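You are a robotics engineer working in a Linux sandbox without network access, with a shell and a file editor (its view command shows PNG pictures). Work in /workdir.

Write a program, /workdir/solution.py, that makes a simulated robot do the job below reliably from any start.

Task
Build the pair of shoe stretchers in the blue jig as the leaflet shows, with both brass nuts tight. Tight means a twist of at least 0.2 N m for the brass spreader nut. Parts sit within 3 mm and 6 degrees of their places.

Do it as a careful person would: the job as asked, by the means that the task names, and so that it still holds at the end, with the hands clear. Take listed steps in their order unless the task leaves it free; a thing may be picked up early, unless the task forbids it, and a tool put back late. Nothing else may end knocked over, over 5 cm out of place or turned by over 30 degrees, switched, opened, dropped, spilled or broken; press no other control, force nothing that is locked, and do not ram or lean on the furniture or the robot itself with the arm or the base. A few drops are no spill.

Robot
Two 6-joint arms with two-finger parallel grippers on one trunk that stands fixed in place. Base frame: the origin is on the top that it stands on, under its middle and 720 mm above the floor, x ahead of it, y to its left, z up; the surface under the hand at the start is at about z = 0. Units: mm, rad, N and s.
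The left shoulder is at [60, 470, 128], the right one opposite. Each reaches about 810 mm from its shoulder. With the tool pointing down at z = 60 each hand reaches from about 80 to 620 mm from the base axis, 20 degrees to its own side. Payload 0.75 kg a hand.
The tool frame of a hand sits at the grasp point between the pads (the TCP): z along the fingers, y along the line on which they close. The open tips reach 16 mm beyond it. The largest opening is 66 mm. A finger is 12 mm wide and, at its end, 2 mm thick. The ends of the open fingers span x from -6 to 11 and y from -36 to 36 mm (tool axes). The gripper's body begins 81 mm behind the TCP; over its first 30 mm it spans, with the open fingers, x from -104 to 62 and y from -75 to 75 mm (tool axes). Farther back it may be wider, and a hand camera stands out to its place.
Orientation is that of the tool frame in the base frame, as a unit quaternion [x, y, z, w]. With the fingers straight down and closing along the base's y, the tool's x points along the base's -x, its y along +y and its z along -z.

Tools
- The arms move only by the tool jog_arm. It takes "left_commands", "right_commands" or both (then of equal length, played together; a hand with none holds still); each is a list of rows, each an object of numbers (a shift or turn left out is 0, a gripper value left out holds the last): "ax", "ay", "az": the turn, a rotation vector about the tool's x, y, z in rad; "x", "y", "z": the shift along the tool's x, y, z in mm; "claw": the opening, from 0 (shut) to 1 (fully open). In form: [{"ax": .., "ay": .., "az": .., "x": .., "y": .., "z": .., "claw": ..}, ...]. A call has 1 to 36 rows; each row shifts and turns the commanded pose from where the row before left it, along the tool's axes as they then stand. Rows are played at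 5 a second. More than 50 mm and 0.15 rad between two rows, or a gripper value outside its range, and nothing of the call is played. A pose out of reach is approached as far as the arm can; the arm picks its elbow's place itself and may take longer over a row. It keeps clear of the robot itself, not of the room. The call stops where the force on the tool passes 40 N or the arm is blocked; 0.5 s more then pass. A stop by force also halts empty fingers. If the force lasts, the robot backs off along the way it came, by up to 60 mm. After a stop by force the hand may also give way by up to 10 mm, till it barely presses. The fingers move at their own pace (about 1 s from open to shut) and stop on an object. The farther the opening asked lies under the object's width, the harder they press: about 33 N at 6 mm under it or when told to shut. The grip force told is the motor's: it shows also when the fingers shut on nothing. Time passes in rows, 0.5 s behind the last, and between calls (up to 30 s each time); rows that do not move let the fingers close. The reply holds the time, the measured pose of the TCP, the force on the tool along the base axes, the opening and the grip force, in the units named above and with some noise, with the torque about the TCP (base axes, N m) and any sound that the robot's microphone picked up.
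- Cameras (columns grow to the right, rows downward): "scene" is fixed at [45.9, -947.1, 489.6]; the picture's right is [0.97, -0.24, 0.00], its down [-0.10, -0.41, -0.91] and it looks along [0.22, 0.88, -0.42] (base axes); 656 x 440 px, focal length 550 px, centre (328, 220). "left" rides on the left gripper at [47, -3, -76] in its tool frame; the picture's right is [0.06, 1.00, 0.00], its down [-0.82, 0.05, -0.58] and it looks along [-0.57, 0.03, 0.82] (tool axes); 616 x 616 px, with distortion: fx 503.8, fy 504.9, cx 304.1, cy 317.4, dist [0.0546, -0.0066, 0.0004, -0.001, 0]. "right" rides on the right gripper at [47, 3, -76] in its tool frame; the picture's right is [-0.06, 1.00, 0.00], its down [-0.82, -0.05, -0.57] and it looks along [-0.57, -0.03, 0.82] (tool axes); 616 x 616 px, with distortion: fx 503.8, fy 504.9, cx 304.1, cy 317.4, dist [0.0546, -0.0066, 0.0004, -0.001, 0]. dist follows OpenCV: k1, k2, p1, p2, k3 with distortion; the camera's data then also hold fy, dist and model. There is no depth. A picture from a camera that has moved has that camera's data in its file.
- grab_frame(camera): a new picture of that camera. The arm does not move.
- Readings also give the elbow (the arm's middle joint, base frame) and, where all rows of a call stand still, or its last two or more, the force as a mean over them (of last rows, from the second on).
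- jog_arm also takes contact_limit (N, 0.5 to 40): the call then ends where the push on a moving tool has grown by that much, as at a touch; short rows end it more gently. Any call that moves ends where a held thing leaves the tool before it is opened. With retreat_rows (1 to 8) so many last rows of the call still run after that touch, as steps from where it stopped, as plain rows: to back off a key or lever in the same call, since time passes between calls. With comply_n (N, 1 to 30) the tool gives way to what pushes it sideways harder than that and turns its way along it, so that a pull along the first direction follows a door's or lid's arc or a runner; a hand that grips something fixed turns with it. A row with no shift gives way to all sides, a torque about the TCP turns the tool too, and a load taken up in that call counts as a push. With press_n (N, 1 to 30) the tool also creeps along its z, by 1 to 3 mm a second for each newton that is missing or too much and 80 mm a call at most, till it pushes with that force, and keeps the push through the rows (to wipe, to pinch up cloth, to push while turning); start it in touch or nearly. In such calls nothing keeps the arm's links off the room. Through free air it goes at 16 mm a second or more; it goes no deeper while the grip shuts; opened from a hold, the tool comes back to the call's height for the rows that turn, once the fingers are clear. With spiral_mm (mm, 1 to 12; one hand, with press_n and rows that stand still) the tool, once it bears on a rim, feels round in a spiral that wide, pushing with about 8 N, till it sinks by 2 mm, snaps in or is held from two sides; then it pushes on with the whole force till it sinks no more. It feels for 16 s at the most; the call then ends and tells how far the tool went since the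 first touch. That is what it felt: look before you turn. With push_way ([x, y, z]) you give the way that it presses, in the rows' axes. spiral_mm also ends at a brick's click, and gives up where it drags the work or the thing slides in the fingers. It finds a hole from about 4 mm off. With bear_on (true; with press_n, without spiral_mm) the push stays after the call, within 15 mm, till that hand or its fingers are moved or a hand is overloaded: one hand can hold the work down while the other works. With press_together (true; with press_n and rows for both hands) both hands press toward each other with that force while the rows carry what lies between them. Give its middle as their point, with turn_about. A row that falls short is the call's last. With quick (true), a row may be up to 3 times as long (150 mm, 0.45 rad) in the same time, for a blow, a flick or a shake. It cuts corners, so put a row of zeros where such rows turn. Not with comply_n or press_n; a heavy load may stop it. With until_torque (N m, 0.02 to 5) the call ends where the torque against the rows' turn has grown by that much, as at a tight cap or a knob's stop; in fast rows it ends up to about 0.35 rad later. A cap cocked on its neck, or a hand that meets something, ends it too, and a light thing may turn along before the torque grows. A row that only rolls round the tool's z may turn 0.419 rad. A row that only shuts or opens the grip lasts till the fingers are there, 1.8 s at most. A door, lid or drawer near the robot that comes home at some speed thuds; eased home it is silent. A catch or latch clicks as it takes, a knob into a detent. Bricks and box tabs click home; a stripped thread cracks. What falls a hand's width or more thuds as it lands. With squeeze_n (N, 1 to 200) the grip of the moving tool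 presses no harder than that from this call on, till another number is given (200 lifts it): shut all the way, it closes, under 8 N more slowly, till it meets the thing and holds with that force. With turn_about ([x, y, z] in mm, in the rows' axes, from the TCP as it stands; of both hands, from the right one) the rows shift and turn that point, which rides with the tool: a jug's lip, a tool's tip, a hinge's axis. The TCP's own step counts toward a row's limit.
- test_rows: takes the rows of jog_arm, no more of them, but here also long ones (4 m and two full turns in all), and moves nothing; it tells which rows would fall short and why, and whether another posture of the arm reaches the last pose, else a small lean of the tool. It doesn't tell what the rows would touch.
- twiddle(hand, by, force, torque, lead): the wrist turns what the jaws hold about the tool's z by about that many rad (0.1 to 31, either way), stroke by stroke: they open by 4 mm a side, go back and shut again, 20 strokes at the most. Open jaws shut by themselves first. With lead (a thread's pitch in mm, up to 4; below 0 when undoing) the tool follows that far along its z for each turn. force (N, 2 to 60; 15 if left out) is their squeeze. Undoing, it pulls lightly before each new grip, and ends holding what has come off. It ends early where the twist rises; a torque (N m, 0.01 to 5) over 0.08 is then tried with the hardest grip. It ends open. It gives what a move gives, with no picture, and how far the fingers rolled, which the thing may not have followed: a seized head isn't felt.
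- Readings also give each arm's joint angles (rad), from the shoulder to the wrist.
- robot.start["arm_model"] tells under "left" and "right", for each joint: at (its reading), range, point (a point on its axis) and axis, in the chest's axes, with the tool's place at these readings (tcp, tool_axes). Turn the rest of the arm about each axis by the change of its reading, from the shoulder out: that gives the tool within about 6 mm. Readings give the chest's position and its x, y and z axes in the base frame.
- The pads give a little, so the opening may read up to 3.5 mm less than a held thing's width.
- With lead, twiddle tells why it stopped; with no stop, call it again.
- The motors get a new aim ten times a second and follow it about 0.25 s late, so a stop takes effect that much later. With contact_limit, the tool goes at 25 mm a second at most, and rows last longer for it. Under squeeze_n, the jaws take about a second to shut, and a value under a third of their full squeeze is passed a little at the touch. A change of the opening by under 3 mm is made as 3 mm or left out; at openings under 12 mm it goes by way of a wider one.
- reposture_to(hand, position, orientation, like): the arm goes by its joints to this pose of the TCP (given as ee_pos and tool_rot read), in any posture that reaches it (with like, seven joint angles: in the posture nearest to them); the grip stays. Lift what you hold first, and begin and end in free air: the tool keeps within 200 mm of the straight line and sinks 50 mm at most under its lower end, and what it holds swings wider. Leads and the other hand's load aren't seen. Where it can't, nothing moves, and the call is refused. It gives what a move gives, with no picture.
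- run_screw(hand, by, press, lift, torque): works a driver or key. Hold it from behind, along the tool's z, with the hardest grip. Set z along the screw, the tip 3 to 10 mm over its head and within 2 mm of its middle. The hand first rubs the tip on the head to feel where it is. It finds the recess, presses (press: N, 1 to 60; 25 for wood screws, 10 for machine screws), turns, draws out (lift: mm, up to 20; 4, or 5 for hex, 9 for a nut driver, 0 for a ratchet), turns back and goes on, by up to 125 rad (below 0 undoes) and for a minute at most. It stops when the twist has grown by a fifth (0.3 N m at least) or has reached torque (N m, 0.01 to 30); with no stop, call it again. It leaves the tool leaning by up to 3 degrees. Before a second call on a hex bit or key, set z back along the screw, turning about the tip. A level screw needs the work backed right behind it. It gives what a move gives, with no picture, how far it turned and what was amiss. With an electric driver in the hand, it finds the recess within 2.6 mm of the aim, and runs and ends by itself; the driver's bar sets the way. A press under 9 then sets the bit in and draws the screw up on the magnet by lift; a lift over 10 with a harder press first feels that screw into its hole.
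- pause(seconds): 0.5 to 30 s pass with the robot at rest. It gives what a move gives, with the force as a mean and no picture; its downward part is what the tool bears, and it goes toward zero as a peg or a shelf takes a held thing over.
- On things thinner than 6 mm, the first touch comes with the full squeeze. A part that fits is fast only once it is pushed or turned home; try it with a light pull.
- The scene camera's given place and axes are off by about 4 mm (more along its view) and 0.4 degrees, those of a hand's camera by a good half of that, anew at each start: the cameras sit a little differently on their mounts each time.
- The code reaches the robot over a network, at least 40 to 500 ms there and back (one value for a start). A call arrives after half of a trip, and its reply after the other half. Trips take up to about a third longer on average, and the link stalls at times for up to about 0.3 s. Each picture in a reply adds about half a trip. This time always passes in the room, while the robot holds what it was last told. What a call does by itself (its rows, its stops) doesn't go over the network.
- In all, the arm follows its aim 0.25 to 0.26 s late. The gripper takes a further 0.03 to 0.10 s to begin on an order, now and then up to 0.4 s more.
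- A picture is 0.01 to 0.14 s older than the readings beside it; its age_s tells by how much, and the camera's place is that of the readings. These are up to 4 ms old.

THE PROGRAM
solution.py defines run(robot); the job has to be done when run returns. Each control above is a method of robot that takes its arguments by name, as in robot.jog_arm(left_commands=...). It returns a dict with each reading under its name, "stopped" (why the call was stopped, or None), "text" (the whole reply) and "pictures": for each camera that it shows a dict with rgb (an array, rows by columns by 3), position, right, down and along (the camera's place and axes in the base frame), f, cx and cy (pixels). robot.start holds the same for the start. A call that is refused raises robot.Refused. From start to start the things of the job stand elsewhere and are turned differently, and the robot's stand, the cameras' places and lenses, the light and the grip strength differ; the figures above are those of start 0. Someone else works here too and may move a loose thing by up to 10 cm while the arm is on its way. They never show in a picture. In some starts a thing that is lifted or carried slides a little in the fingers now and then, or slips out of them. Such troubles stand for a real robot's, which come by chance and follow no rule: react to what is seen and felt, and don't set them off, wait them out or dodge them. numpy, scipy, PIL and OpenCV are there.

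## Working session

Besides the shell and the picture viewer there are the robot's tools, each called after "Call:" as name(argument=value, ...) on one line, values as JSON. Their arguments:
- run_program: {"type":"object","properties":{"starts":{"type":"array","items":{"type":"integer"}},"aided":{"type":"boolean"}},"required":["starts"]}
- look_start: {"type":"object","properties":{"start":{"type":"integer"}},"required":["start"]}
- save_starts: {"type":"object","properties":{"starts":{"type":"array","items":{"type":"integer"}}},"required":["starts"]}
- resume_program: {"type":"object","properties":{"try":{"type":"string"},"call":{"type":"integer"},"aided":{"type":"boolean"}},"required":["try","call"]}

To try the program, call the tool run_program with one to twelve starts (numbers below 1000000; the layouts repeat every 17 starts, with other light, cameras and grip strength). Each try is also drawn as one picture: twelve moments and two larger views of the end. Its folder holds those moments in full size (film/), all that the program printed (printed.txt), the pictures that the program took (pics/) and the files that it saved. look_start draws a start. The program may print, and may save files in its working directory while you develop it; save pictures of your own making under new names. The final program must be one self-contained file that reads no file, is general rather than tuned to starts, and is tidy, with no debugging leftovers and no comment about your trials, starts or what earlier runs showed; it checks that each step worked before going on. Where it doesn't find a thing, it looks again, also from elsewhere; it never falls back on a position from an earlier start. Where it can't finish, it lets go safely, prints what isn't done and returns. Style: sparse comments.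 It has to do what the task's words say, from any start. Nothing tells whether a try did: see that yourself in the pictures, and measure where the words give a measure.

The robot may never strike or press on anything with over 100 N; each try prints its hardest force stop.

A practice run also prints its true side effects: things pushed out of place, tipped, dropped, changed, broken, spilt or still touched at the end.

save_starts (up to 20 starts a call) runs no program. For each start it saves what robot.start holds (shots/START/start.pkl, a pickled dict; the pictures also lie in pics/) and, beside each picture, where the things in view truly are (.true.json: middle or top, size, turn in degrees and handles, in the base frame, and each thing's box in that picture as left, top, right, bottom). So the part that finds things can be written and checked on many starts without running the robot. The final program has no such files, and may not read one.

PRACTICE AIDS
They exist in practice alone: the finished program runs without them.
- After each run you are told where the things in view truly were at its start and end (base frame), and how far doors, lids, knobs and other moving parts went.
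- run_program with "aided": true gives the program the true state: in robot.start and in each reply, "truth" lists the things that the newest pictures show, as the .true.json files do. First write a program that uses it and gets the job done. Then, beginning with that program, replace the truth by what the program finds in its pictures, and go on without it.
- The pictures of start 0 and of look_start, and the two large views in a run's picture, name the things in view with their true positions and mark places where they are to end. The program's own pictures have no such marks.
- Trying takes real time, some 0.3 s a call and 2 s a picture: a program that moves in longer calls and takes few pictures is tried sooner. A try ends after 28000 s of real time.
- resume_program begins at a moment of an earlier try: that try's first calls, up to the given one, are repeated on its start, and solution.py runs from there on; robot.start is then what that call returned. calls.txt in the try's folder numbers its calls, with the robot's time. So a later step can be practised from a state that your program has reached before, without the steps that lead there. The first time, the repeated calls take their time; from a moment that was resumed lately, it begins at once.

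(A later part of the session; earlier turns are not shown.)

```bash
cd /workdir/my; cat src/f_cell.py src/g_plan.py
```

```text
# ---------------------------------------------------------------- moving among things

HAND_PLANES = [planes_of(points) for points in HAND_BODY]
FINGER_PLANES = planes_of(FINGER)
HAND_POINTS = np.vstack([skin(points, 16.0) for points in HAND_BODY])
FINGER_POINTS = skin(FINGER, 7.0)


def hand_distance(points, opening):
    """How far points, given in the tool's frame, keep from the hand."""
    points = points[(np.abs(points - [-23, 0, -107]) < [115, 106, 153]).all(1)]
    if not len(points):
        return 30.0
    folded = np.c_[points[:, 0], np.abs(points[:, 1]) - opening / 2, points[:, 2]]
    upper = points[points[:, 2] < -33]
    return min([30.0, outside(FINGER_PLANES, folded).min()]
               + [outside(planes, upper).min() for planes in HAND_PLANES if len(upper)])


class Cell:
    """The two arms and what is known of the things around them."""

    def __init__(self, robot):
        self.arms = [Arm(robot, 'left'), Arm(robot, 'right')]
        self.parts, self.fixtures, self.ceiling, self.failures = [], [], 110.0, []
        self.random = np.random.default_rng(0)
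        for arm in self.arms:
            arm.follow([self.rest(arm)], MAX_OPENING)

    @staticmethod
    def rest(arm):
        return inverse(shift(230, -arm.side * 150, 90) @ DOWN, arm.side)

    def furnish(self, low=-280, high=280):
        """Set up the things that stand fast, with the leaflet between these y."""
        base, margins = self.arms[0].root @ make(-self.arms[0].shoulder), []
        solids = [apply(base, at(ring(0, 0, 55), -10, 70)), apply(base, at(ring(0, 0, 35), 0, 500)),
                  np.vstack([at(box(166, 420, low, high), 0), at(box(350, 420, low, high), 280)])]
        for arm in self.arms:
            solids += [apply(arm.root, at(ring(0, 0, 90), -128, 60)), apply(arm.root, at(ring(0, 0, 116), -138, -106))]
            margins.append(planes_of(apply(arm.root, at(ring(0, 0, 110, 24), -50, 60))))
        self.furniture = Shape()
        for points in solids:
            self.furniture.solid(points, drawn=False)
        self.fixtures = [planes_of(BOARD), planes_of(JIG.hull), *self.furniture.solids, *margins]

    def find_leaflet(self, views):
        """Narrow the leaflet's place down to where no bare table shows."""
        y = np.arange(-300, 301, 5.0)
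        points = np.stack(np.meshgrid((200, 210, 220, 230), y, 0.0), -1)[:, :, 0]
        for view in views:
            view.cover((), Shape())
        bare = (np.array([view.evidence(points, 'table') for view in views]) > 0).all(2).any(0)
        middles = y[np.abs(y) <= 75]
        clash = (np.abs(y - middles[:, None]) < 205) @ bare.astype(int)
        middles = middles[clash <= clash.min() + 1]
        self.furnish(middles.min() - 215, middles.max() + 215)

    def others(self, but=None):
        return [part for part in self.parts if part is not but]

    def blockers(self, but=None):
        return [(part.shape, part.pose) for part in self.others(but)]

    def clearance(self, tool, opening, load=None, ignore=None):
        """The least gap between the hand, with a load whose pose is given in the tool's frame, and its surroundings."""
        mine = [FINGER_POINTS + Y * opening / 2, (FINGER_POINTS + Y * opening / 2) * [1, -1, 1], HAND_POINTS]
        if load:
            mine.append(apply(load.pose, load.shape.sparse))
        mine = apply(tool, np.vstack(mine))
        gap = mine[:, 2].min() - self.ceiling
        low, high = mine.min(0), mine.max(0)
        for planes in self.fixtures:
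            if ((np.where(planes[:, :3] > 0, low, high) * planes[:, :3]).sum(1) + planes[:, 3]).max() < 30:
                gap = min(gap, outside(planes, mine).min())
        near = np.vstack([PEGS.surface] + [part.points for part in self.others(ignore)
                                           if (np.abs(part.place - (low + high) / 2) < (high - low) / 2 + part.shape.radius + 30).all()])
        near = apply(inv(tool), near[((near > low - 30) & (near < high + 30)).all(1)])
        gap = min(gap, hand_distance(near, opening))
        if load and len(near):
            near = apply(inv(load.pose), near)
            near = near[norm(near - load.shape.middle) < load.shape.radius + 30]
            if len(near):
                gap = min(gap, outside(load.shape.envelope, near).min())
        return gap

    def travel(self, arm, goal, opening=None):
        """Go to joint readings by the lowest arch that keeps clear of everything."""
        span, width = goal - arm.aim, max(arm.opening, opening or 0)
        distance = norm(arm.tool(goal)[:3, 3] - arm.tool()[:3, 3])
        count = int(max(distance / (25 if arm.load else 40), np.abs(span).max() / 0.13)) + 2
        wanted = min(16 if arm.load else 28, *(self.clearance(arm.tool(q), width, arm.load) - 2 for q in (arm.q, goal)))
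        best = (-np.inf, None)
        for lift, steep in ((0, 0), (.07, 0), (.15, 0), (.07, 1), (.15, 1), (.28, 0), (.28, 1), (.45, 1)):
            t = np.linspace(0, 1, count + 1)
            arch = np.minimum(1, 4 * np.minimum(t, 1 - t))
            if steep:
                t, arch = np.r_[0, 0, t, 1, 1], np.r_[0, .5, np.ones(count + 1), .5, 0]
            path = arm.aim + t[:, None] * span + arch[:, None] * lift * np.array([0, -1, 0, 0, 0.7, 0])
            path[1:-1] = np.clip(path[1:-1], LOWEST, HIGHEST)
            gap = np.inf
            for tool in arm.tool(np.vstack([path[1:-1], (path[1:] + path[:-1]) / 2])):
                gap = min(gap, self.clearance(tool, width, arm.load))
                if gap <= best[0]:
                    break
            best = max(best, (gap, path), key=lambda option: option[0])
            if gap >= wanted:
                break
        if best[0] < min(wanted, 3) - 3:
            raise Trouble(f'the {arm.name} arm finds no free way')
        arm.follow([*best[1][1:], goal], opening)

    def use(self, arm):
        other = self.arms[arm is self.arms[0]]
        if np.abs(other.q - self.rest(other)).max() > 0.1:
            self.travel(other, self.rest(other))

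    def snap(self, arm):
        view = View(arm, arm.picture())
        held = [(arm.load.shape, view.tool @ arm.load.pose)] if arm.load else []
        calibrate(view, self.blockers() + held)
        return view

    def viewpoints(self, arm, targets, distances, pitches=degrees(-10, 35, 15)):
        """Joint readings and camera poses from which the arm can look straight at the targets."""
        facing = (turn(Z, degrees(0, 340, 20))[:, None] @ turn(Y, pitches) @ DOWN).reshape(-1, 4, 4)
        facing = facing @ make(rotation=arm.eye[:3, :3])
        cameras = np.concatenate([make(target) @ facing @ shift(z=-d) for target in targets for d in distances])
        q, margin = arm.solve(cameras @ inv(arm.eye))
        fine = (margin > 0) & (q[:, 2] > 0.58)
        return q[fine], cameras[fine]

    def visit(self, arm, q, cost, gap=20):
        """Take a picture from the cheapest free one of these joint readings. Gives it with its index."""
        self.use(arm)
        for i in np.argsort(cost)[:150]:
            if np.isfinite(cost[i]) and self.clearance(arm.tool(q[i]), MAX_OPENING) > gap:
                self.travel(arm, q[i], MAX_OPENING)
                return self.snap(arm), i
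        raise Trouble(f'the {arm.name} arm finds no place to look from')

    def learn_arm(self, arm):
        probe = View(arm, arm.first)
        for distance, x in itertools.product((390, 430), (330, 260, 400)):
            q, cameras = self.viewpoints(arm, [(x, 0, JIG_TOP)], [distance], degrees(-10, 30, 5))
            rim = at(skin(at(JIG_RIM, 0, 1), 20)[:, :2] * 1.15, JIG_TOP) + X * x
            shown = np.array([probe.sees(rim).mean() for probe.pose in cameras])
            self.use(arm)
            arm.follow([q[np.argmax(shown - cameras[:, 2, 2] - 0.03 * norm(q - arm.q))]] * 2)
            view = View(arm, arm.picture())
            jig = find_jig(view)
            if jig is not None:
                arm.base = inv(jig) @ arm.base
                view.update()
                if calibrate(view, ()):
                    break
                arm.base = make(arm.shoulder)
        else:
            raise Trouble('the jig is not to be seen')
        q, cameras = self.viewpoints(arm, [(x, arm.side * 25, JIG_TOP) for x in (-50, 40)], (230, 280, 340))
        jacobians, rim = arm.camera_model(q)[1], skin(at(JIG_RIM, JIG_TOP - 1, JIG_TOP), 20)
        rim = rim[(np.abs(rim[:, :2]) > JIG_RIM.max(0) - 10).any(1)]
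        shown = np.array([probe.sees(rim).mean() for probe.pose in cameras])
        fixed = 20 * np.maximum(0.4 - shown, 0) + 0.3 * np.maximum(-arm.side * cameras[:, 1, 3] - 50, 0)
        for _ in range(16):
            spread, span = arm.doubt(cameras, jacobians)
            news = np.linalg.slogdet(np.linalg.inv(VIEW_NOISE) @ spread)[1]
            risk = np.maximum(span - 45 * shown, 0) * (span > 10)
            fixed[self.visit(arm, q, fixed + 0.5 * risk + 0.5 * norm((q - arm.q) * TRAVEL) - news)[1]] = np.inf
            if len(arm.sightings) >= 9:
                return
        raise Trouble(f'the {arm.name} camera does not make out the jig')

    def survey(self, arm):
        """Pictures that show every place on the arm's side of the table twice."""
        grid = np.mgrid[-290:231:40, -20:521:40].reshape(2, -1).T * [1, arm.side] + self.random.uniform(-15, 15, 2)
        places = at(grid, 20)
        blocked = np.array([outside(planes, places) < 10 for planes in self.furniture.solids])
        places = places[~blocked.any(0) | (places[:, 0] > 150) & (np.abs(places[:, 1]) > 170)]
        q, cameras = self.viewpoints(arm, places[self.random.permutation(len(places))[:70]], (310,), degrees(10, 35, 12))
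        probe, shown = View(arm, arm.first), []
        around = places[:, None] + at(ring(0, 0, 45, 6), 0)
        for probe.pose in cameras:
            shown.append(probe.sees(around).all(1) & (unit(probe.pose[:3, 3] - places)[:, 2] > 0.75))
        shown, views = np.array(shown), []
        need = 2.0 * shown.any(0)
        while len(views) < 14 and (shown @ need).max() > 5:
            view, i = self.visit(arm, q, -(shown @ need) / (4 + norm((q - arm.q) * TRAVEL)))
            views.append(view)
            need = np.where(shown[i], (need > 1) * 0.5, need)
            shown[norm(cameras[:, :3, 3] - cameras[i, :3, 3]) < 50] = False
        return views


# ---------------------------------------------------------------- choosing grips

REGRIP = 6.0


def grip_room(cell, part, pose, grip, width):
    """The gap that the fingers have on their way to a grip, and the opening that gives it."""
    tool, options = pose @ grip, []
    tools = make(np.outer((0, 8, 20, 45), way_in(tool))) @ tool
    own = apply(inv(tools) @ pose, part.shape.surface).reshape(-1, 3)
    for opening in np.minimum(width + np.array([6, 10, 18]), MAX_OPENING):
        inner = hand_distance(own, opening)
        gap = min(inner, *(cell.clearance(t, opening, ignore=part) for t in tools))
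        options.append((gap + 0.1 * inner, gap, opening))
        if gap < inner - 0.5 and gap < options[0][1] - 0.3 or gap < 0 < inner:
            break
    return max(options)[1:]


def strain(cell, poses, grips):
    """For each pose of a part, arm and grip, how awkward the arm's posture is."""
    cost = np.full((len(poses), 2, len(grips)), np.inf, np.float32)
    upward = np.einsum('nj,gjk->ngk', poses[:, 2, :3], grips[:, :3, :3])
    n, g = np.nonzero((upward[..., 2] < -0.55) & (np.abs(upward[..., 1]) < 0.62))
    tools = poses[n] @ grips[g]
    lowest = (tools[:, 2, :3] @ np.vstack([FINGER, FINGER * [1, -1, 1], *HAND_BODY]).T).min(1) + tools[:, 2, 3]
    fine = lowest > ground(poses[n, :3, 3]).clip(max=MAT) - 11
    n, g, tools = n[fine], g[fine], tools[fine]
    awkward = 2 * np.arccos(-tools[:, 2, 2].clip(-1, 1)) ** 2
    for failed in cell.failures:
        near = np.exp(-(norm(tools[:, :3, 3] - failed[:3, 3]) / 20) ** 2)
        awkward += near * (0.5 + 3 * np.exp(-2 * ((tools - failed)[:, :3, :3] ** 2).sum((1, 2))))
    for a, arm in enumerate(cell.arms):
        margin = np.minimum(arm.solve(tools)[1], arm.solve(shift(z=60) @ tools)[1] + 0.05)
        cost[n, a, g] = np.where(margin > 0.05, awkward + 40 * np.maximum(0.3 - margin, 0) ** 2, np.inf)
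    return cost


def rests(cell, part):
    """Poses in which the part could be put down on level, free ground, with a cost for each."""
    origin, cell_size = np.array([-320, -500]), 4
    places = np.moveaxis(np.mgrid[-320:165:cell_size, -500:501:cell_size], 0, -1).astype(float)
    level = ground(places)
    points = np.dstack([places, level + 5])
    free = (cv2.morphologyEx(level, cv2.MORPH_GRADIENT, np.ones((3, 3))) == 0) & (level < JIG_TOP)
    for planes in cell.furniture.solids:
        free &= outside(planes, points) > 0
    cells = ((np.vstack([PEGS.surface] + [other.points for other in cell.others(part)])[:, :2] - origin) / cell_size).round()
    free[tuple(np.clip(cells, 0, np.array(free.shape) - 1).astype(int).T)] = False
    space = cv2.distanceTransform(np.pad(free[1:-1, 1:-1], 1).astype(np.uint8), cv2.DIST_L2, 5) * cell_size
    worth, spots = np.minimum(space, 80), []
    for y in (0, 0, 0, 220, 220, -220, -220):
        best = np.unravel_index((worth - 0.25 * np.abs(places[..., 1] - y)).argmax(), space.shape)
        spots.append([*places[best], level[best]])
        worth = np.where(norm(places - places[best]) < 60, -100, worth)
    stances = np.array([pose for pose, tipping in part.kind.stances if tipping > 0.3])
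    yaws = turn(Z, degrees(0, 15, 15) if part.kind is NUT else degrees(0, 330, 30))
    poses = (make(spots)[:, None, None] @ yaws[:, None] @ stances).reshape(-1, 4, 4)
    cells = ((apply(poses, part.shape.sparse)[..., :2] - origin) / cell_size).round()
    cells = np.clip(cells, 0, np.array(free.shape) - 1).astype(int)
    room = space[cells[..., 0], cells[..., 1]].min(1)
    cost = np.maximum(35 - room, 0) / 15 + norm(poses[:, :2, 3] - part.place[:2]) / 1000
    return poses[room > 8], cost[room > 8]


def plan(cell, part, goals, holder=None, least_gap=1.2):
    """The first move of the cheapest chain of picks and put-downs that takes a part to a goal, or with none, aside."""
    grips, widths, dislike = part.kind.grips
    if holder:
        grips, widths, dislike = np.r_[inv(holder.load.pose)[None], grips], np.r_[holder.width, widths], np.r_[0, dislike]
    spare, spare_cost = rests(cell, part)
    aside = goals is None
    goals = spare[np.argsort(spare_cost)[:80]] if aside else goals
    poses, first = np.concatenate([part.pose[None], goals, spare]), 1 + len(goals)
    cost = strain(cell, poses, grips) + dislike.astype(np.float32)
    if holder:
        cost[0] = np.inf
        cost[0, cell.arms.index(holder), 0] = 0
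        if part.misses >= 5 and not aside:
            cost[1:first, :, 0] = np.inf
    if part.kind is NUT and not aside:
        cost[1:first, :, norm(grips[:, :2, 2]) > 0.3] = np.inf
    cost[1:first] += 4 * np.maximum(np.arccos(-(goals[:, None] @ grips)[..., 2, 2].clip(-1, 1)) - 0.3, 0)[:, None]
    openings = {(0, 0): None} if holder else {}
    while True:
        best, onward = cost[1:first].min(0), np.zeros(cost.shape[1:], int) - 1
        layers = []
        for _ in range(4):
            layers.append((best, onward))
            via = (cost[first:] + best).reshape(len(spare), -1)
            through = cost[first:] + (via.min(1, initial=np.inf) + spare_cost + REGRIP).astype(np.float32)[:, None, None]
            if (cost[0] + best).min() < through.min(initial=np.inf) + cost[0].min():
                break
            better = through.min(0, initial=np.inf) < best
            best, onward = np.where(better, through.min(0), best), np.where(better, through.argmin(0), -1)
        total, chain, node = (cost[0] + layers[-1][0]).min(), [], 0
        if not np.isfinite(total):
            raise Trouble(f'no grip takes the {part.kind.name} to its place')
        while node == 0 or node >= first:
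            best, onward = layers.pop()
            a, g = np.unravel_index((cost[node] + best).argmin(), best.shape)
            while onward[a, g] < 0 and layers:
                onward = layers.pop()[1]
            chain.append((node, a, g))
            node = first + onward[a, g] if onward[a, g] >= 0 else 1 + cost[1:first, a, g].argmin()
            chain.append((node, a, g))
        unchecked = {(node, g) for node, _, g in chain} - set(openings)
        if not unchecked:
            (_, a, g), (node, _, _) = chain[:2]
            LOG('plan', part.kind.name, round(float(total), 1), len(openings), [(int(n), int(a), int(g)) for n, a, g in chain])
            return Move(total, cell.arms[a], grips[g], widths[g], openings[0, g], poses[node],
                        node < first and not aside, openings[node, g])
        for node, g in unchecked:
            gap, openings[node, g] = grip_room(cell, part, poses[node], grips[g], widths[g])
            needed = least_gap if node == 0 or holder and g == 0 and node >= first else 0 if holder and g == 0 else 1.2
            cost[node, :, g] += 0.25 * max(5 - gap, 0) ** 2 if gap > needed else np.inf


Move = collections.namedtuple('Move', 'cost arm grip width before pose final after')
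```

```bash
cd /workdir/my; cat src/h_job.py
```

```text
# ---------------------------------------------------------------- the job

STEPS = [(kind, station) for kind in KINDS for station in (1, -1)]
IN_HAND, ON_PINS = stiffness(3, 0.7, 3, 0.04, 0.15, 0.04), stiffness(1.5, 1.5, 6, 0.04, 0.04, 0.04)
SEATED = stiffness(0.7, 0.7, 0.05, 0.001, 0.001, 0.008)
LEAD_IN, PITCH = 5.6, 1.0
TIPS = np.array([[PAD_MIDDLE, 0, FINGERTIP]])


def grid_around(place, half_x, half_y):
    cells = np.moveaxis(np.mgrid[-half_x:half_x + 1:4.0, -half_y:half_y + 1:4.0], 0, -1) + place[:2]
    return np.dstack([cells, ground(cells)])


def heading(pose):
    return np.arctan2(pose[1, 0], pose[0, 0])


def in_pocket(pose, station):
    """The pose nearest to this one that a spine can have in its pocket."""
    middle, home = SPINE.shape.middle, shift(y=station * STATION) @ SPINE.seat
    off = np.clip(apply(inv(home) @ pose, middle) - middle, -1.6, 1.6)
    return home @ shift(*(middle + off)[:2]) @ turn(Z, np.clip(heading(pose), -0.018, 0.018)) @ shift(*-middle[:2])


class Job(Cell):
    def __init__(self, robot):
        super().__init__(robot)
        self.unsure, self.counted, self.searches = [], 0, 0

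    # what is done

    def seated(self, kind, station):
        return next((part for part in self.parts if part.kind is kind and part.station == station), None)

    def goal(self, kind, station):
        return (shift(y=station * STATION) if kind is SPINE else self.seated(SPINE, station).pose) @ kind.seat

    def undone(self):
        return [(kind, station) for kind, station in STEPS
                if not self.seated(kind, station) or kind is NUT and not self.seated(kind, station).tight]

    def rise(self, part, station):
        return part.place[2] - apply(self.goal(part.kind, station), part.shape.middle)[2]

    def sits(self, part, station):
        kind, goal = part.kind, self.goal(part.kind, station)
        off, angle = part.place - apply(goal, kind.shape.middle), apart(kind, part.pose, goal)[1]
        if kind is NUT:
            return norm(off[:2]) < 3 and -2.5 < off[2] < LEAD_IN + 3 and angle < 0.2
        rise = off[2] + norm(part.pose[2, :2] * np.ptp(kind.shape.hull, axis=0)[:2]) / 2
        return norm(off[:2]) < 2.7 and off[2] > -2.7 and rise < (2.1 if kind is SPINE else 3.2) and angle < 0.1

    def take_stock(self):
        for part in self.parts:
            part.station = None
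        for (kind, station), part in itertools.product(STEPS, self.parts):
            if part.kind is kind and not self.seated(kind, station) and (kind is SPINE or self.seated(SPINE, station)):
                if self.sits(part, station):
                    part.station, part.pose = station, in_pocket(part.pose, station) if kind is SPINE else part.pose
        for part in self.parts:
            part.tight = part.tight and bool(part.station) and self.rise(part, part.station) < 2.2

    def obstacles(self, kind, station):
        """The loose parts that lie on a seat or close by it."""
        found = []
        for part in self.parts:
            points = part.points[(part.points[:, 2] > JIG_TOP) & (ground(part.points) == JIG_TOP)]
            flat = apply(inv(self.goal(kind, station)), points) * [1, 1, 0] + 4 * Z
            if not part.station and (outside(kind.shape.envelope, flat) < 14).any():
                found.append(part)
        return found

    # looking

    def refit(self, part, views, prior, spans=(8, 5, 3, 2.5)):
        blockers = self.blockers(part) + [(arm.load.shape, view.tool @ arm.load.pose) for arm in self.arms
                                          for view in views[:1] if arm.load and view.arm is arm]
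        for view in views:
            view.cover(blockers, self.furniture)
        return refine(part.kind, part.pose, views, blockers, prior, spans)

    def recheck(self, part, views):
        """Measure a known part anew, and forget it if it is plainly gone."""
        views = [view for view in views if view.sees(part.points[::20]).any()]
        for view in views:
            view.cover(self.blockers(part), self.furniture)
        chosen, shown = best_views(views, part.points[::5], 4)
        if len(chosen) < 2:
            return
        laden = part.kind is SPINE and part.station and sum(p.station == part.station for p in self.parts) > 1
        pose, score = self.refit(part, chosen, SEATED if laden else ON_PINS if part.station else LOOSE)
        LOG('review', part.kind.name, part.station, part.place, round(score, 2), round(shown, 2), log6(inv(part.pose) @ pose) * [1, 1, 1, 57, 57, 57])
        if score > (FAIR if part.station else GOOD[part.kind.tint]):
            part.pose = pose
        elif shown > 0.45 and not laden:
            better, other = identify(part.kind.tint, part.place, views, self.blockers(part))
            LOG('instead', round(better, 2), other and (other.kind.name, other.place))
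            if better > max(score + 0.03, FAIR - 0.05):
                other.looks = part.looks
                self.parts[self.parts.index(part)] = other
            elif score > (POOR if part.station else FAIR - 0.08):
                part.pose = pose
            else:
                self.parts.remove(part)

    def review(self, views, places):
        """Bring the list of parts up to date with new pictures."""
        for view in views:
            view.update()
        for part in sorted(self.parts, key=lambda part: (not part.station, KINDS.index(part.kind))):
            self.recheck(part, views)
        discover(views, self.parts, self.furniture, places)
        self.take_stock()

    def look_round(self, place, distance, count=3):
        """Pictures of a place from several sides."""
        arm = self.arms[int(place[1] < 0)]
        q, cameras = self.viewpoints(arm, [place], (distance, distance + 40), degrees(-10, 40, 10))
        ways, views = unit(cameras[:, :3, 3] - place), []
        cost = 0.02 * norm(cameras[:, :3, 3] - place) + 15 * np.maximum(0.85 - ways[:, 2], 0) + self.random.random(len(q))
        for _ in range(count):
            view, i = self.visit(arm, q, cost + 0.7 * norm((q - arm.q) * TRAVEL))
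            cost = cost + 12 * np.maximum(0.65 - norm(ways - ways[i]), 0)
            views.append(view)
        return views

    def examine(self, place):
        """Find out what lies at a place, and look wider if a part is missing."""
        for distance, reach in ((220, 100), (330, 180)):
            self.review(self.look_round(place, distance), grid_around(place, reach, reach))
            if len(self.parts) >= self.counted:
                break
        else:
            self.search()
        for part in self.parts:
            part.looks += norm(part.place - place) < 30

    def search(self):
        views = [view for arm in self.arms[::-1] for view in self.survey(arm)]
        if self.searches:
            views += [view for y in (STATION, -STATION) for x in (50, -60)
                      for view in self.look_round(np.array([x, y, JIG_TOP]), 220)]
        self.find_leaflet(views)
        self.review(views, grid_around(np.array([-20, 0]), 280, 520))
        self.ceiling, self.counted, self.searches = TABLE, min(len(self.parts), len(STEPS)), self.searches + 1
        LOG('found', len(self.parts), [(p.kind.name, p.place.round().tolist()) for p in self.parts if not p.station])

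    def cluttered(self, view, place, reach):
        """Whether the picture shows something unknown near a place."""
        view.cover(self.blockers(), self.furniture)
        places = grid_around(place, reach, reach) + 8 * Z
        return max(agreement([view], places, tint).max() for tint in TINTS) > 0.55

    def look_at_load(self, arm, doubt=0.05):
        """Measure the pose of the part in the hand. Gives the picture, and whether the part is where it was.

        One picture says little about the distance from the camera, so that is taken to stay, unless the part has slid.
        """
        part, view = arm.load, self.snap(arm)
        view.cover((), Shape())
        pivot, known = view.tool @ shift(PAD_MIDDLE, 0, 10), view.tool @ part.pose

        def fit(motion, fixed, sigma):
            prior = IN_HAND + np.pad(np.outer(fixed, fixed), (0, 3)) / sigma ** 2
            return refine(part.kind, pivot @ motion @ inv(pivot) @ known, [view], (), prior, (14, 9, 6, 4, 3), pivot)

        pose, score = fit(np.eye(4), unit(apply(inv(pivot), view.pose[:3, 3])), doubt)
        moved, enough = log6(inv(pivot) @ pose @ inv(known) @ pivot), GOOD[part.kind.tint] - 0.1 - 0.08 * (part.kind is NUT)
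        if score < enough or norm(moved[[0, 2]]) > 1.5 or abs(moved[4]) > 0.06:
            down, score = unit(-view.tool[2, :3] * [1, 0, 1]), score - 0.04 * (norm(moved[[0, 2]]) > 1.5)
            for angle, slide in itertools.product((0, -0.25, 0.25, -0.55, 0.55, -0.9, 0.9), (0, 5, -5, 10)):
                other, better = fit(make(slide * down) @ turn(Y, angle), np.cross(Y, down), 0.6)
                if better > score + 0.02:
                    pose, score = other, better
                    LOG('slid', angle, slide, round(score, 2))
                if score > enough:
                    break
        moved = log6(inv(pivot) @ pose @ inv(known) @ pivot)
        LOG('load', round(score, 2), moved * [1, 1, 1, 57, 57, 57], arm.opening)
        if score < POOR:
            part.misses = 5
        else:
            part.pose = inv(view.tool) @ pose
        return view, score >= POOR and norm(moved[:3]) < 2 and norm(moved[3:]) < 0.07

    # handling

    def pick(self, part, move):
        arm, up = move.arm, way_in(part.pose @ move.grip)
        self.failures.append(part.pose @ move.grip)
        self.use(arm)
        self.travel(arm, arm.solve(make(65 * up) @ part.pose @ move.grip)[0], MAX_OPENING)
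        view = self.snap(arm)
        pose, score = self.refit(part, [view], LEVEL)
        distance, angle = apart(part.kind, pose, part.pose)
        LOG('confirm', part.kind.name, round(score, 2), round(distance, 1), round(angle * 57, 1), part.looks)
        self.unsure.append(part.place)
        if score > (0.55 if part.looks else FAIR) and distance < 5 and angle < 0.12:
            part.pose = pose
        elif part.looks < 3:
            return self.failures.pop()
        if not part.looks and self.cluttered(view, apply(pose, move.grip[:3, 3]), 48):
            LOG('cluttered')
            return self.failures.pop()
        slack = arm.tool(view.q) @ inv(view.tool)
        target = slack @ part.pose @ move.grip
        height = np.clip(part.points[:, 2].max() - apply(target, TIPS)[0, 2] + 4, 10, 30)
        arm.glide(make((height + 18) * up) @ target, opening=move.before)
        arm.settle(make(height * up) @ target, up, TIPS, 1.2)
        if arm.lower(target, up) > 5.5:
            raise Trouble(f'the fingers do not get round the {part.kind.name}')
        LOG('at grip', apply(arm.tool(), TIPS) - apply(target, TIPS))
        arm.grip(0)
        LOG('gripped', arm.opening, move.width)
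        if not -5 < arm.opening - move.width < 2.5:
            raise Trouble(f'the grip on the {part.kind.name} has failed')
        self.parts.remove(part)
        self.failures.pop()
        place, part.pose = self.unsure.pop(), inv(arm.tool()) @ slack @ part.pose
        part.pose[1, 3] -= (part.pose @ move.grip)[1, 3]
        arm.load, arm.width, part.looks, part.misses = part, move.width, 0, 0
        on_jig = ground(place) == JIG_TOP
        arm.glide(shift(z=max(part.kind.entry + 8, 26) if on_jig else 26) @ arm.tool(arm.aim), 5)
        if on_jig:
            self.unsure.append(place)
        self.look_at_load(arm, 0.4)

    def release(self, arm, move, pose):
        """Let go, draw back and take a picture of the part."""
        part = arm.load
        arm.relax()
        part.pose, arm.load = pose, None
        self.parts.append(part)
        self.unsure.append(part.place)
        arm.grip(move.after)
        arm.withdraw()
        arm.grip(MAX_OPENING)
        return self.snap(arm)

    def put_down(self, arm, move):
        part = arm.load
        self.failures.append(move.pose @ inv(part.pose))
        self.travel(arm, arm.solve(shift(z=30) @ move.pose @ inv(part.pose))[0])
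        view, steady = self.look_at_load(arm)
        if steady or part.misses >= 5:
            target = arm.tool(view.q) @ inv(view.tool) @ move.pose @ inv(part.pose)
            arm.settle(shift(z=9) @ target, Z, apply(part.pose, part.shape.middle[None]), 2, tries=2)
            arm.lower(shift(z=-1) @ target)
            LOG('put', arm.tool()[:3, 3] - target[:3, 3])
            pose, score = self.refit(part, [self.release(arm, move, move.pose)], LEVEL)
            LOG('rests', round(score, 2), apart(part.kind, pose, part.pose))
            if score > GOOD[part.kind.tint] - 0.1:
                part.pose = pose
                self.unsure.pop()
        self.failures.pop()

    def line_up(self, arm, station, move):
        """Hold the part just over its seat. Gives the tool's pose with the part home, or None if the part has slid."""
        part, kind = arm.load, arm.load.kind
        twin, hover = inv(self.goal(kind, station)) @ move.pose, kind.entry + 4
        marks = np.array([hole for hole, _, _ in kind.shape.holes[1::2]]
                         or ([(10, 0, 0), (196, 0, 0)] if kind is SPINE else [apply(inv(twin), np.zeros(3))]), float)
        dither = shift(*self.random.normal(0, 0.4 * min(max(part.misses - 1, 0), 2), 2))
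        self.travel(arm, arm.solve(shift(z=hover + 22) @ move.pose @ inv(part.pose))[0])
        for attempt in range(4):
            view, steady = self.look_at_load(arm)
            if not steady:
                return None
            if kind is not SPINE and not (kind is NUT and attempt):
                spine = self.seated(SPINE, station)
                pose, score = self.refit(spine, [view], SEATED, (6, 4, 3))
                LOG('spine', round(score, 2), log6(inv(spine.pose @ shift(170)) @ pose @ shift(170)) * [1, 1, 1, 57, 57, 57])
                if score > POOR:
                    spine.pose = spine.pose @ exp6(log6(inv(spine.pose) @ pose) * 0.7 / (attempt + 1))
            goal = dither @ self.goal(kind, station) @ twin
            miss = apply(view.tool @ part.pose, marks) - apply(shift(z=hover) @ goal, marks)
            target = arm.tool(view.q) @ inv(view.tool) @ goal @ inv(part.pose)
            LOG('miss', miss.ravel(), 'slack', arm.tool(view.q)[:3, 3] - view.tool[:3, 3])
            if attempt == 3 or attempt and norm(miss[:, :2]).max() < 0.9 and np.ptp(miss[:, 2]) < 2:
                return target
            arm.settle(shift(z=hover) @ target, Z, apply(part.pose, marks), 0.7)

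    def insert(self, arm, station, move):
        part, kind = arm.load, arm.load.kind
        target = self.line_up(arm, station, move)
        if target is None:
            return
        entered = max(kind.entry - 7, -2)
        height = arm.lower(shift(z=entered) @ target) + entered
        LOG('down', arm.tool()[:3, 3] - target[:3, 3])
        if height > kind.entry - (1.3 if kind is SPINE else 2.5):
            part.misses += 1
            LOG('BLOCKED')
            if part.misses == 5:
                self.unsure.append(move.pose[:3, 3])
            return arm.glide(shift(z=kind.entry + 26) @ target, 5)
        if kind not in (SPINE, NUT):
            arm.lower(shift(z=-0.5) @ target)
            LOG('home', arm.tool()[:3, 3] - target[:3, 3])
        view = self.release(arm, move, shift(z=LEAD_IN * (kind is NUT)) @ move.pose)
        (pose, score), (free, better) = (self.refit(part, [view], prior) for prior in (SEATED, ON_PINS))
        LOG('SET', kind.name, station, round(score, 2), round(better, 2), log6(inv(part.pose) @ pose)[:3], log6(inv(part.pose) @ free) * [1, 1, 1, 57, 57, 57])
        if score > max(FAIR, better - 0.05):
            part.pose = pose
            if kind is not SPINE and self.sits(part, station):
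                part.station = station
                self.unsure.pop()

    # the nut

    def straddle(self, arm, nut, centre):
        """Close the fingers on a nut on its stud, with their tips clear of the wedge."""
        cap, rise = self.goal(NUT, nut.station)[2, 3], max(self.rise(nut, nut.station), 0)
        low, high = cap + FINGERTIP + 2.8, cap + FINGERTIP + 6.4 + rise
        wanted = make([*centre, (low + high) / 2], arm.tool(arm.aim)[:3, :3])
        for attempt in itertools.count():
            miss = (arm.tool() - wanted)[:3, 3]
            if norm(miss[:2]) < 2 and abs(miss[2]) <= (high - low) / 2:
                break
            if attempt == 3:
                raise Trouble('the hand does not come to rest round the nut')
            arm.settle(wanted, Z, np.zeros((1, 3)), 1.3, (high - low) / 2, 3)
        arm.grip(0)
        LOG('straddle', miss, arm.tool()[2, 3] - FINGERTIP - cap, arm.opening)
        if not 22.5 < arm.opening < 27.5:
            raise Trouble('the grip on the nut has failed')
        arm.glide(shift(z=-PITCH) @ arm.tool(arm.aim), gain=0)

    def stroke(self, arm, nut, twists):
        """Turn the nut as far as the wrist goes or till it is tight. Gives the middle of the hand's places."""
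        places, narrowest, peak = [arm.tool()[:2, 3]], arm.opening, 0.0
        while not nut.tight and arm.room_to_roll(1) > 0.05:
            running = np.median(twists[:30]) if len(twists) > 3 else 0.14
            firm = max([peak + running, *twists[-2:]]) > running + 0.08
            step = min(0.1 if firm else 0.5, arm.room_to_roll(1))
            arm.roll(step)
            nut.pose = shift(z=-PITCH * step / (2 * np.pi)) @ nut.pose
            places.append(arm.tool()[:2, 3])
            twists.append(arm.twist)
            narrowest, peak = min(narrowest, arm.opening), max(peak * firm, arm.twist - running)
            if peak < 0.12 and arm.twist < running + 0.05:
                peak = 0.0
            LOG('twist', round(step, 2), round(arm.twist, 2), round(peak, 2), arm.opening, (places[-1] - places[0]).round(1))
            nut.tight = peak > 0.28 or peak > 0.21 and arm.opening > narrowest + 0.45
            if arm.opening < 22.5 or norm(places[-1] - places[0]) > 4:
                break
        return np.mean(places, 0)

    def tighten(self, nut):
        """Run a nut down its stud, stroke by stroke, and tighten it by feel."""
        arm, centre, twists = self.arms[nut.station < 0], nut.place[:2], []
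        q = arm.solve(make(nut.place + 40 * Z) @ turn(Z, degrees(0, 350, 10)) @ DOWN)[0]
        self.unsure.append(nut.place)
        self.use(arm)
        self.travel(arm, q[np.abs(q[:, 5] - arm.side * ROLL_LIMIT).argmin()], 34)
        for strokes in range(11):
            arm.roll(-arm.room_to_roll(-1))
            self.straddle(arm, nut, centre)
            centre = self.stroke(arm, nut, twists)
            arm.relax()
            arm.grip(34)
            if nut.tight:
                break
        LOG('NUT', nut.tight, strokes, self.rise(nut, nut.station))
        nut.pose = self.goal(NUT, nut.station)
        arm.withdraw()

    # the order of work

    def choose(self, parts, goals, station, holder=None):
        """The part that is easiest to take to the goals, and its first move. Tight grips are the last resort."""
        for least_gap in (1.2, -1, -4):
            options = []
            for part in parts:
                try:
                    move = plan(self, part, goals, holder, least_gap)
                    on_jig = ground(part.place) == JIG_TOP
                    options.append((move.cost - station * part.place[1] / 100 - 20 * on_jig, part, move))
                except Trouble as trouble:
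                    LOG(trouble, least_gap)
            if options:
                return min(options, key=lambda option: option[0])[1:]
        if not holder:
            self.unsure += [part.place for part in parts]
        raise Trouble(f'no grip takes the {parts[0].kind.name} to its place')

    def advance(self, kind, station):
        obstacles, goals = self.obstacles(kind, station), self.goal(kind, station) @ kind.twins
        for arm in self.arms:
            if arm.load:
                wanted = arm.load.kind is kind and not obstacles and not self.seated(kind, station)
                move = self.choose([arm.load], goals if wanted else None, station, arm)[1]
                return self.insert(arm, station, move) if move.final else self.put_down(arm, move)
        if obstacles:
            wanted = [part.kind for part in obstacles] == [kind]
            return self.pick(*self.choose(obstacles, goals if wanted else None, station))
        if self.seated(kind, station):
            return self.tighten(self.seated(kind, station))
        loose = [part for part in self.parts if part.kind is kind and not part.station]
        if loose:
            return self.pick(*self.choose(loose, goals, station))
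        self.search()

    def recover(self):
        """Get the hands clear after a step has gone wrong, and note where to look."""
        for arm in self.arms:
            arm.call('pause', seconds=0.5)
            dropped = arm.dropped
            if dropped:
                self.unsure.append(np.r_[apply(arm.tool() @ arm.load.pose, arm.load.shape.middle)[:2], JIG_TOP])
                arm.load = None
            if dropped or self.clearance(arm.tool(), arm.opening, arm.load) < 12:
                arm.relax()
                if not arm.load and arm.opening > 5:
                    arm.grip(arm.opening + 8)
                arm.withdraw(45)
            if arm.load:
                arm.load.misses += 1

    def prepare(self):
        for arm in self.arms:
            self.learn_arm(arm)
        self.furnish()
        self.search()

    def work(self):
        shaken, inspected = False, False
        for _ in range(150):
            try:
                if shaken:
                    shaken = False
                    self.recover()
                elif self.unsure and not any(arm.load for arm in self.arms):
                    place = self.unsure[-1]
                    self.unsure = [other for other in self.unsure if norm(other - place) > 45]
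                    self.examine(place)
                elif self.undone() and self.searches < 8:
                    inspected = False
                    self.advance(*self.undone()[0])
                elif not inspected:
                    inspected, self.unsure = True, [np.array([-20, y, 45]) for y in (-STATION, STATION)]
                else:
                    break
            except Trouble as trouble:
                LOG('TROUBLE', trouble)
                shaken = True
        for arm in self.arms:
            self.use(arm)
        LOG('DONE', [(kind.name, station) for kind, station in self.undone()])


def run(robot):
    job = Job(robot)
    job.prepare()
    job.work()
```

```bash
cd /workdir/my; cat devrun.py off.py seg.sh ovs.py replay.py; cat build.sh ed.py
```

```text
import sys; sys.path.insert(0,'/workdir/my')
from dev import *
import sol
from sol import *
LIMIT=dict(t=1500,trouble=4)
import copyreg
def kind_by(n): return [k for k in KINDS if k.name==n][0]
def mkpart(k,d):
    p=Part(k,None); p.__dict__.update(d); return p
copyreg.pickle(Kind,lambda k:(kind_by,(k.name,)))
copyreg.pickle(Part,lambda p:(mkpart,(p.kind,{k:v for k,v in p.__dict__.items() if k not in('kind','shape')})))
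def save(job):
    os.makedirs('ck',exist_ok=True); r=job.arms[0].robot; f=[a.first for a in job.arms]; jr=job.__dict__.pop('robot',None)
    for a in job.arms: a.robot=None; a.first={**a.first,'rgb':None}; a.mat_tones=[np.vstack(a.mat_tones)[::3]] if len(a.mat_tones)>10**9 else a.mat_tones
    pickle.dump(job,open(f"ck/{STATE['n']}.pkl",'wb'))
    for a,x in zip(job.arms,f): a.robot=r; a.first=x
    if jr: job.robot=jr
def restore(path,robot):
    job=pickle.load(open(path,'rb')); job.robot=robot
    for a in job.arms: a.robot=robot; a.first['rgb']=np.zeros((616,616,3),np.uint8)
    return job
def hook():
    adv=Job.advance
    def a2(self,kind,station):
        save(self); log('--',kind.name,station); return adv(self,kind,station)
    Job.advance=a2
    n=[0]
    def lg(*a):
        log(*a)
        if a[0] in('TROUBLE','BLOCKED'):
            n[0]+=1
            if n[0]>=LIMIT['trouble']: raise End('too many troubles')
        if STATE['time']>LIMIT['t']: raise End('time')
    sol.LOG=lg
    os.makedirs('ov',exist_ok=True)
    snap=Cell.snap
    def s2(self,arm):
        flush(); v=snap(self,arm); last[:]=[self,v,STATE['pic'],[]]
        return v
    last=[]
    def flush():
        if last and last[3]:
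            im=draw(last[1],last[3][-3:]); cv2.imwrite(f'ov/{last[2]}.jpg',im)
        last[:]=[]
    rf=sol.refine
    def r2(kind,pose,views,*a,**k):
        out=rf(kind,pose,views,*a,**k)
        if last and len(views)==1 and views[0] is last[1]:
            last[3][:]=[i for i in last[3] if i[0] is not kind.shape]+[(kind.shape,out[0])]
        return out
    sol.refine=r2; Cell.snap=s2
    return flush
def run(robot,**limit):
    LIMIT.update(limit)
    robot=Recorder(robot) if not isinstance(robot,Player) else robot
    flush=hook()
    try: sol.run(robot)
    except End as e: log('END',e); print('END',e)
    except Exception: log(traceback.format_exc()); print(traceback.format_exc()[-600:])
    flush(); log('cpu',time.process_time())
# offline helpers
from dev import *
import sol, devrun, glob
from sol import *
def load(run,call):
    ck=max(int(os.path.basename(p)[:-4]) for p in glob.glob(f'/workdir/runs/{run}/ck/*.pkl') if int(os.path.basename(p)[:-4])<=call)
    return devrun.restore(f'/workdir/runs/{run}/ck/{ck}.pkl',None)
_t={}
def getview(job,run,pic,cal=True):
    t=_t.setdefault(run,None) or tape(f'/workdir/runs/{run}'); _t[run]=t
    last=None
    for n,k,d in t:
        if d.get('pictures'):
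            for c,p in d['pictures'].items():
                if p['rgb']==pic:
                    arm=job.arms[c=='right']; arm.read(last)
                    v=View(arm,{**p,'rgb':cv2.imread(f'/workdir/runs/{run}/tp/{pic}.png')[:,:,::-1].copy()})
                    if cal: calibrate(v,job.blockers()+([(arm.load.shape,v.tool@arm.load.pose)] if arm.load else []))
                    return v
        else: last=d
def zoom(view,items,box=None,k=3,resid=True):
    im=cv2.resize(view.image[:,:,::-1],None,fx=k,fy=k,interpolation=cv2.INTER_CUBIC)
    for (sh,T),c in zip(items,((0,255,0),(0,0,255),(255,255,0),(255,0,255))*5):
        for p in view.outline(sh,T,step=2.5)[1]: cv2.circle(im,tuple(int(round(v*k+(k-1)/2)) for v in p),1,c,-1)
    im=im[::-1,::-1]
    if box: im=im[box[1]*k:box[3]*k,box[0]*k:box[2]*k]
    return np.ascontiguousarray(im)
#!/bin/bash
# seg.sh run from to [exclude]
grep -E "^\[" /workdir/runs/$1/log.txt | awk -F'[][ ]' -v a=$2 -v b=$3 '$2>=a && $2<=b' | grep -Ev "\] (${4:-cedar|steel|black|brass|arrived})" | sed 's/  */ /g; s/np.float64//g; s/\[ /[/g; s/ \]/]/g; s/(the readings.*//' | cut -c1-${W:-150}
import sys,cv2,os
from dev import grid
run='/workdir/runs/'+sys.argv[1]; ims=[]
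for n in sys.argv[3:]:
    p=f'{run}/ov/{n}.jpg'
    im=cv2.imread(p) if os.path.exists(p) else cv2.imread(f'{run}/tp/{n}.png')[::-1,::-1].copy()
    cv2.putText(im,n,(10,40),0,1.2,(0,255,255),2); ims.append(im)
size=int(sys.argv[2]); grid(ims,min(len(ims),1700//size),'/workdir/my/o.png',size)
import sys,os
import dev,devrun
run='/workdir/runs/'+sys.argv[1]; os.chdir(run); dev.LOGFILE='replay.txt'
if os.path.exists('replay.txt'): os.remove('replay.txt')
devrun.run(dev.Player(run,int(sys.argv[2]) if len(sys.argv)>2 else 10**9),t=1e9,trouble=99)
#!/bin/bash
cd /workdir/my; cat src/[a-z]_*.py > sol.py
import glob
def sub(old,new,count=1):
    hits=[p for p in sorted(glob.glob('/workdir/my/src/*.py')) if old in open(p).read()]
    assert len(hits)==1, (hits,old[:80])
    s=open(hits[0]).read(); assert count==0 or s.count(old)==count,(s.count(old),old[:80]); open(hits[0],'w').write(s.replace(old,new))
def between(a,b,new):
    hits=[p for p in sorted(glob.glob('/workdir/my/src/*.py')) if a in open(p).read()]
    assert len(hits)==1,(hits,a)
    s=open(hits[0]).read(); assert s.count(a)==1,a; i=s.index(a); j=s.index(b,i+len(a)) if b else len(s); open(hits[0],'w').write(s[:i]+new+s[j:])
```

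```bash
cd /workdir/my; cat dev.py; ls /workdir/runs/018_start10/ck | sort -n | tr '\n' ' '; W=170 ./seg.sh 018_start10 0 60 | head -30; W=170 ./seg.sh 018_start10 60 2000 | tail -30
```

```text
# development wrapper: logs every call, keeps replies for offline replay
import os, sys, time, pickle, traceback
os.environ.setdefault('OPENBLAS_NUM_THREADS','1')
import numpy as np, cv2
np.set_printoptions(precision=2,suppress=True,linewidth=200)
LOGFILE='log.txt'
STATE=dict(n=0,pic=-1,time=0)
def log(*a):
    with open(LOGFILE,'a') as f: print(f"[{STATE['n']} p{STATE['pic']} t{STATE['time']:.0f}]",*a,file=f)
class Recorder:
    def __init__(s,robot):
        s.robot=robot; s.start=robot.start; s.Refused=robot.Refused; s.f=open('tape.pkl','wb'); os.makedirs('tp',exist_ok=True)
    def __getattr__(s,name):
        def call(**kw):
            r=getattr(s.robot,name)(**kw); STATE['n']+=1; STATE['time']=r.get('time',STATE['time'])
            d=dict(r)
            if d.get('pictures'):
                d['pictures']={}
                for k,p in r['pictures'].items():
                    STATE['pic']+=1; cv2.imwrite(f"tp/{STATE['pic']}.png",p['rgb'][:,:,::-1],[cv2.IMWRITE_PNG_COMPRESSION,1]); d['pictures'][k]={**p,'rgb':STATE['pic']}
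            pickle.dump((name,kw,d),s.f); s.f.flush()
            if r.get('stopped'): log('STOPPED',name,r['stopped'])
            return r
        return call
class End(BaseException): pass
def tape(run):
    f=open(f'{run}/tape.pkl','rb'); out=[]
    while True:
        try: out.append(pickle.load(f))
        except EOFError: return out
class Player:
    class Refused(Exception): pass
    def __init__(s,run,until=10**9): s.run=run; s.t=tape(run)[:until]; s.i=0; s.start={}; STATE.update(n=0,pic=-1,time=0)
    def __getattr__(s,name):
        def call(**kw):
            if s.i>=len(s.t): raise End('tape ended')
            n,k,d=s.t[s.i]; s.i+=1
            if n!=name or set(k)!=set(kw): raise End(f'diverged at {s.i}: {n} {list(k)} vs {name} {list(kw)}')
            d=dict(d); STATE['n']+=1; STATE['time']=d.get('time',STATE['time'])
            if d.get('pictures'):
                d['pictures']={c:{**p,'rgb':cv2.imread(f"{s.run}/tp/{p['rgb']}.png")[:,:,::-1].copy()} for c,p in d['pictures'].items()}; STATE['pic']+=1
            return d
        return call
def draw(view,items=(),mask=True):
    im=view.image[:,:,::-1].copy()
    if mask: im[cv2.morphologyEx(view.free.astype(np.uint8),cv2.MORPH_GRADIENT,np.ones((2,2),np.uint8))>0]=(255,0,255)
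    for sh,T in items:
        for p in view.outline(sh,T,step=3)[1]: cv2.circle(im,tuple(int(round(v)) for v in p),0,(0,255,0),-1)
    return np.ascontiguousarray(im[::-1,::-1])
def grid(ims,cols,path,size=None):
    ims=[cv2.resize(i,(size,size),interpolation=cv2.INTER_AREA) if size else i for i in ims]
    while len(ims)%cols: ims.append(np.zeros_like(ims[0]))
    cv2.imwrite(path,np.vstack([np.hstack(ims[i:i+cols]) for i in range(0,len(ims),cols)]))
102.pkl 110.pkl 120.pkl 133.pkl 141.pkl 155.pkl 165.pkl 175.pkl 185.pkl 202.pkl 223.pkl 234.pkl 259.pkl 274.pkl 284.pkl 293.pkl 302.pkl 317.pkl 374.pkl 432.pkl 490.pkl 548.pkl 607.pkl 666.pkl 722.pkl 780.pkl 838.pkl 895.pkl 954.pkl 1011.pkl [954 p406 t2050] review spine -1 [-15.11 -55.89 49.4] 0.77 [-0.13 0.01 0.42 0.07 0.13 0.]
[954 p406 t2050] review left toe half 1 [74.31 82.87 42.6] 0.95 [-0.12 0.24 0.05 0.46 0.05 -0.04]
[954 p406 t2050] review left toe half -1 [75.03 -29.68 42.3] 0.94 [-0.14 -0.07 0.04 -0.45 0.1 0.05]
[954 p406 t2050] review right toe half None [59.67 -130.64 25.04] 0.94 [-0. -0.02 -0.07 0.02 -0.24 -0.04]
[954 p406 t2050] review right toe half 1 [74.54 29.82 42.14] 0.94 [-0.12 0.26 -0.11 0.18 -0.21 0.08]
[954 p406 t2050] review heel block None [-60.45 -186.61 32.46] 0.93 [-0.03 0.11 0.36 -0.03 0.08 0.]
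[954 p406 t2050] review heel block None [-95.92 -351.31 32.89] 0.92 [0.04 0.07 -0.07 0.16 0.01 0.08]
[954 p406 t2050] review wedge None [22.42 441.42 14.47] 0.86 [-0.1 0.21 0.03 0.23 0.13 0.14]
[954 p406 t2050] review wedge None [-6.15 379.26 25.38] 0.87 [-0.22 -0.04 0.05 -0.07 0.15 -0.11]
[954 p406 t2050] review nut None [-194.51 -331.56 7.65] 0.8 [0.3 0.2 -0.85 0.98 -0.22 -1.01]
[954 p406 t2050] found [('heel block', [-61.0, -187.0, 33.0]), ('heel block', [-96.0, -351.0, 33.0]), ('wedge', [22.0, 441.0, 14.0]), ('wedge', [-6.0, 379.0, 25.0]), ('sp
[954 p406 t2050] -- right toe half -1
[954 p406 t2050] no grip takes the right toe half to its place
[1011 p433 t2191] review spine 1 [-15.64 55.76 49.4] 0.73 [-0.05 0.2 0.66 -0.15 0.09 -0.06]
[1011 p433 t2191] review spine -1 [-15.18 -55.91 49.4] 0.76 [0.05 0.04 0.29 0.09 -0.06 0.04]
[1011 p433 t2191] review left toe half 1 [74.22 82.93 42.74] 0.97 [0.1 -0.12 0.36 -0.66 0.01 -0.03]
[1011 p433 t2191] review left toe half -1 [74.91 -29.58 42.13] 0.95 [0.01 0.29 -0.45 0.48 -0.03 -0.13]
[1011 p433 t2191] review right toe half None [59.59 -130.63 24.88] 0.93 [-0.03 -0.07 0.1 0.13 -0.04 -0.01]
[1011 p433 t2191] review right toe half 1 [74.38 30.1 42.17] 0.95 [0.07 0.01 0.14 -0.3 0.17 0.01]
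[1011 p433 t2191] review heel block None [-60.54 -186.54 32.85] 0.93 [0.08 0.05 -0.03 0.11 -0.11 0.]
[1011 p433 t2191] review heel block None [-95.96 -351.28 32.82] 0.93 [-0.11 -0.02 -0.25 -0.1 0.06 -0.1]
[1011 p433 t2191] review wedge None [22.29 441.45 14.36] 0.87 [-0.14 -0.06 0.02 0.02 0.35 0.28]
[1011 p433 t2191] review wedge None [-6.33 379.26 25.44] 0.85 [-0.06 0.1 -0.09 0.31 0.28 0.15]
[1011 p433 t2191] review nut None [-194.64 -331.77 6.86] 0.9 [0.2 -0.09 -0.3 -0.36 0.07 -1.75]
[1011 p433 t2191] review nut None [-72.23 414.29 17.79] 0.86 [-0.05 -0.07 0.24 -0.41 0.31 -2.54]
[1011 p433 t2191] found [('heel block', [-61.0, -187.0, 33.0]), ('heel block', [-96.0, -351.0, 33.0]), ('wedge', [22.0, 441.0, 14.0]), ('wedge', [-6.0, 379.0, 25.0]), ('s
[1011 p433 t2191] -- right toe half -1
[1011 p433 t2191] no grip takes the right toe half to its place
[1012 p433 t2204] END time
[1012 p433 t2204] cpu 231.341921103
```

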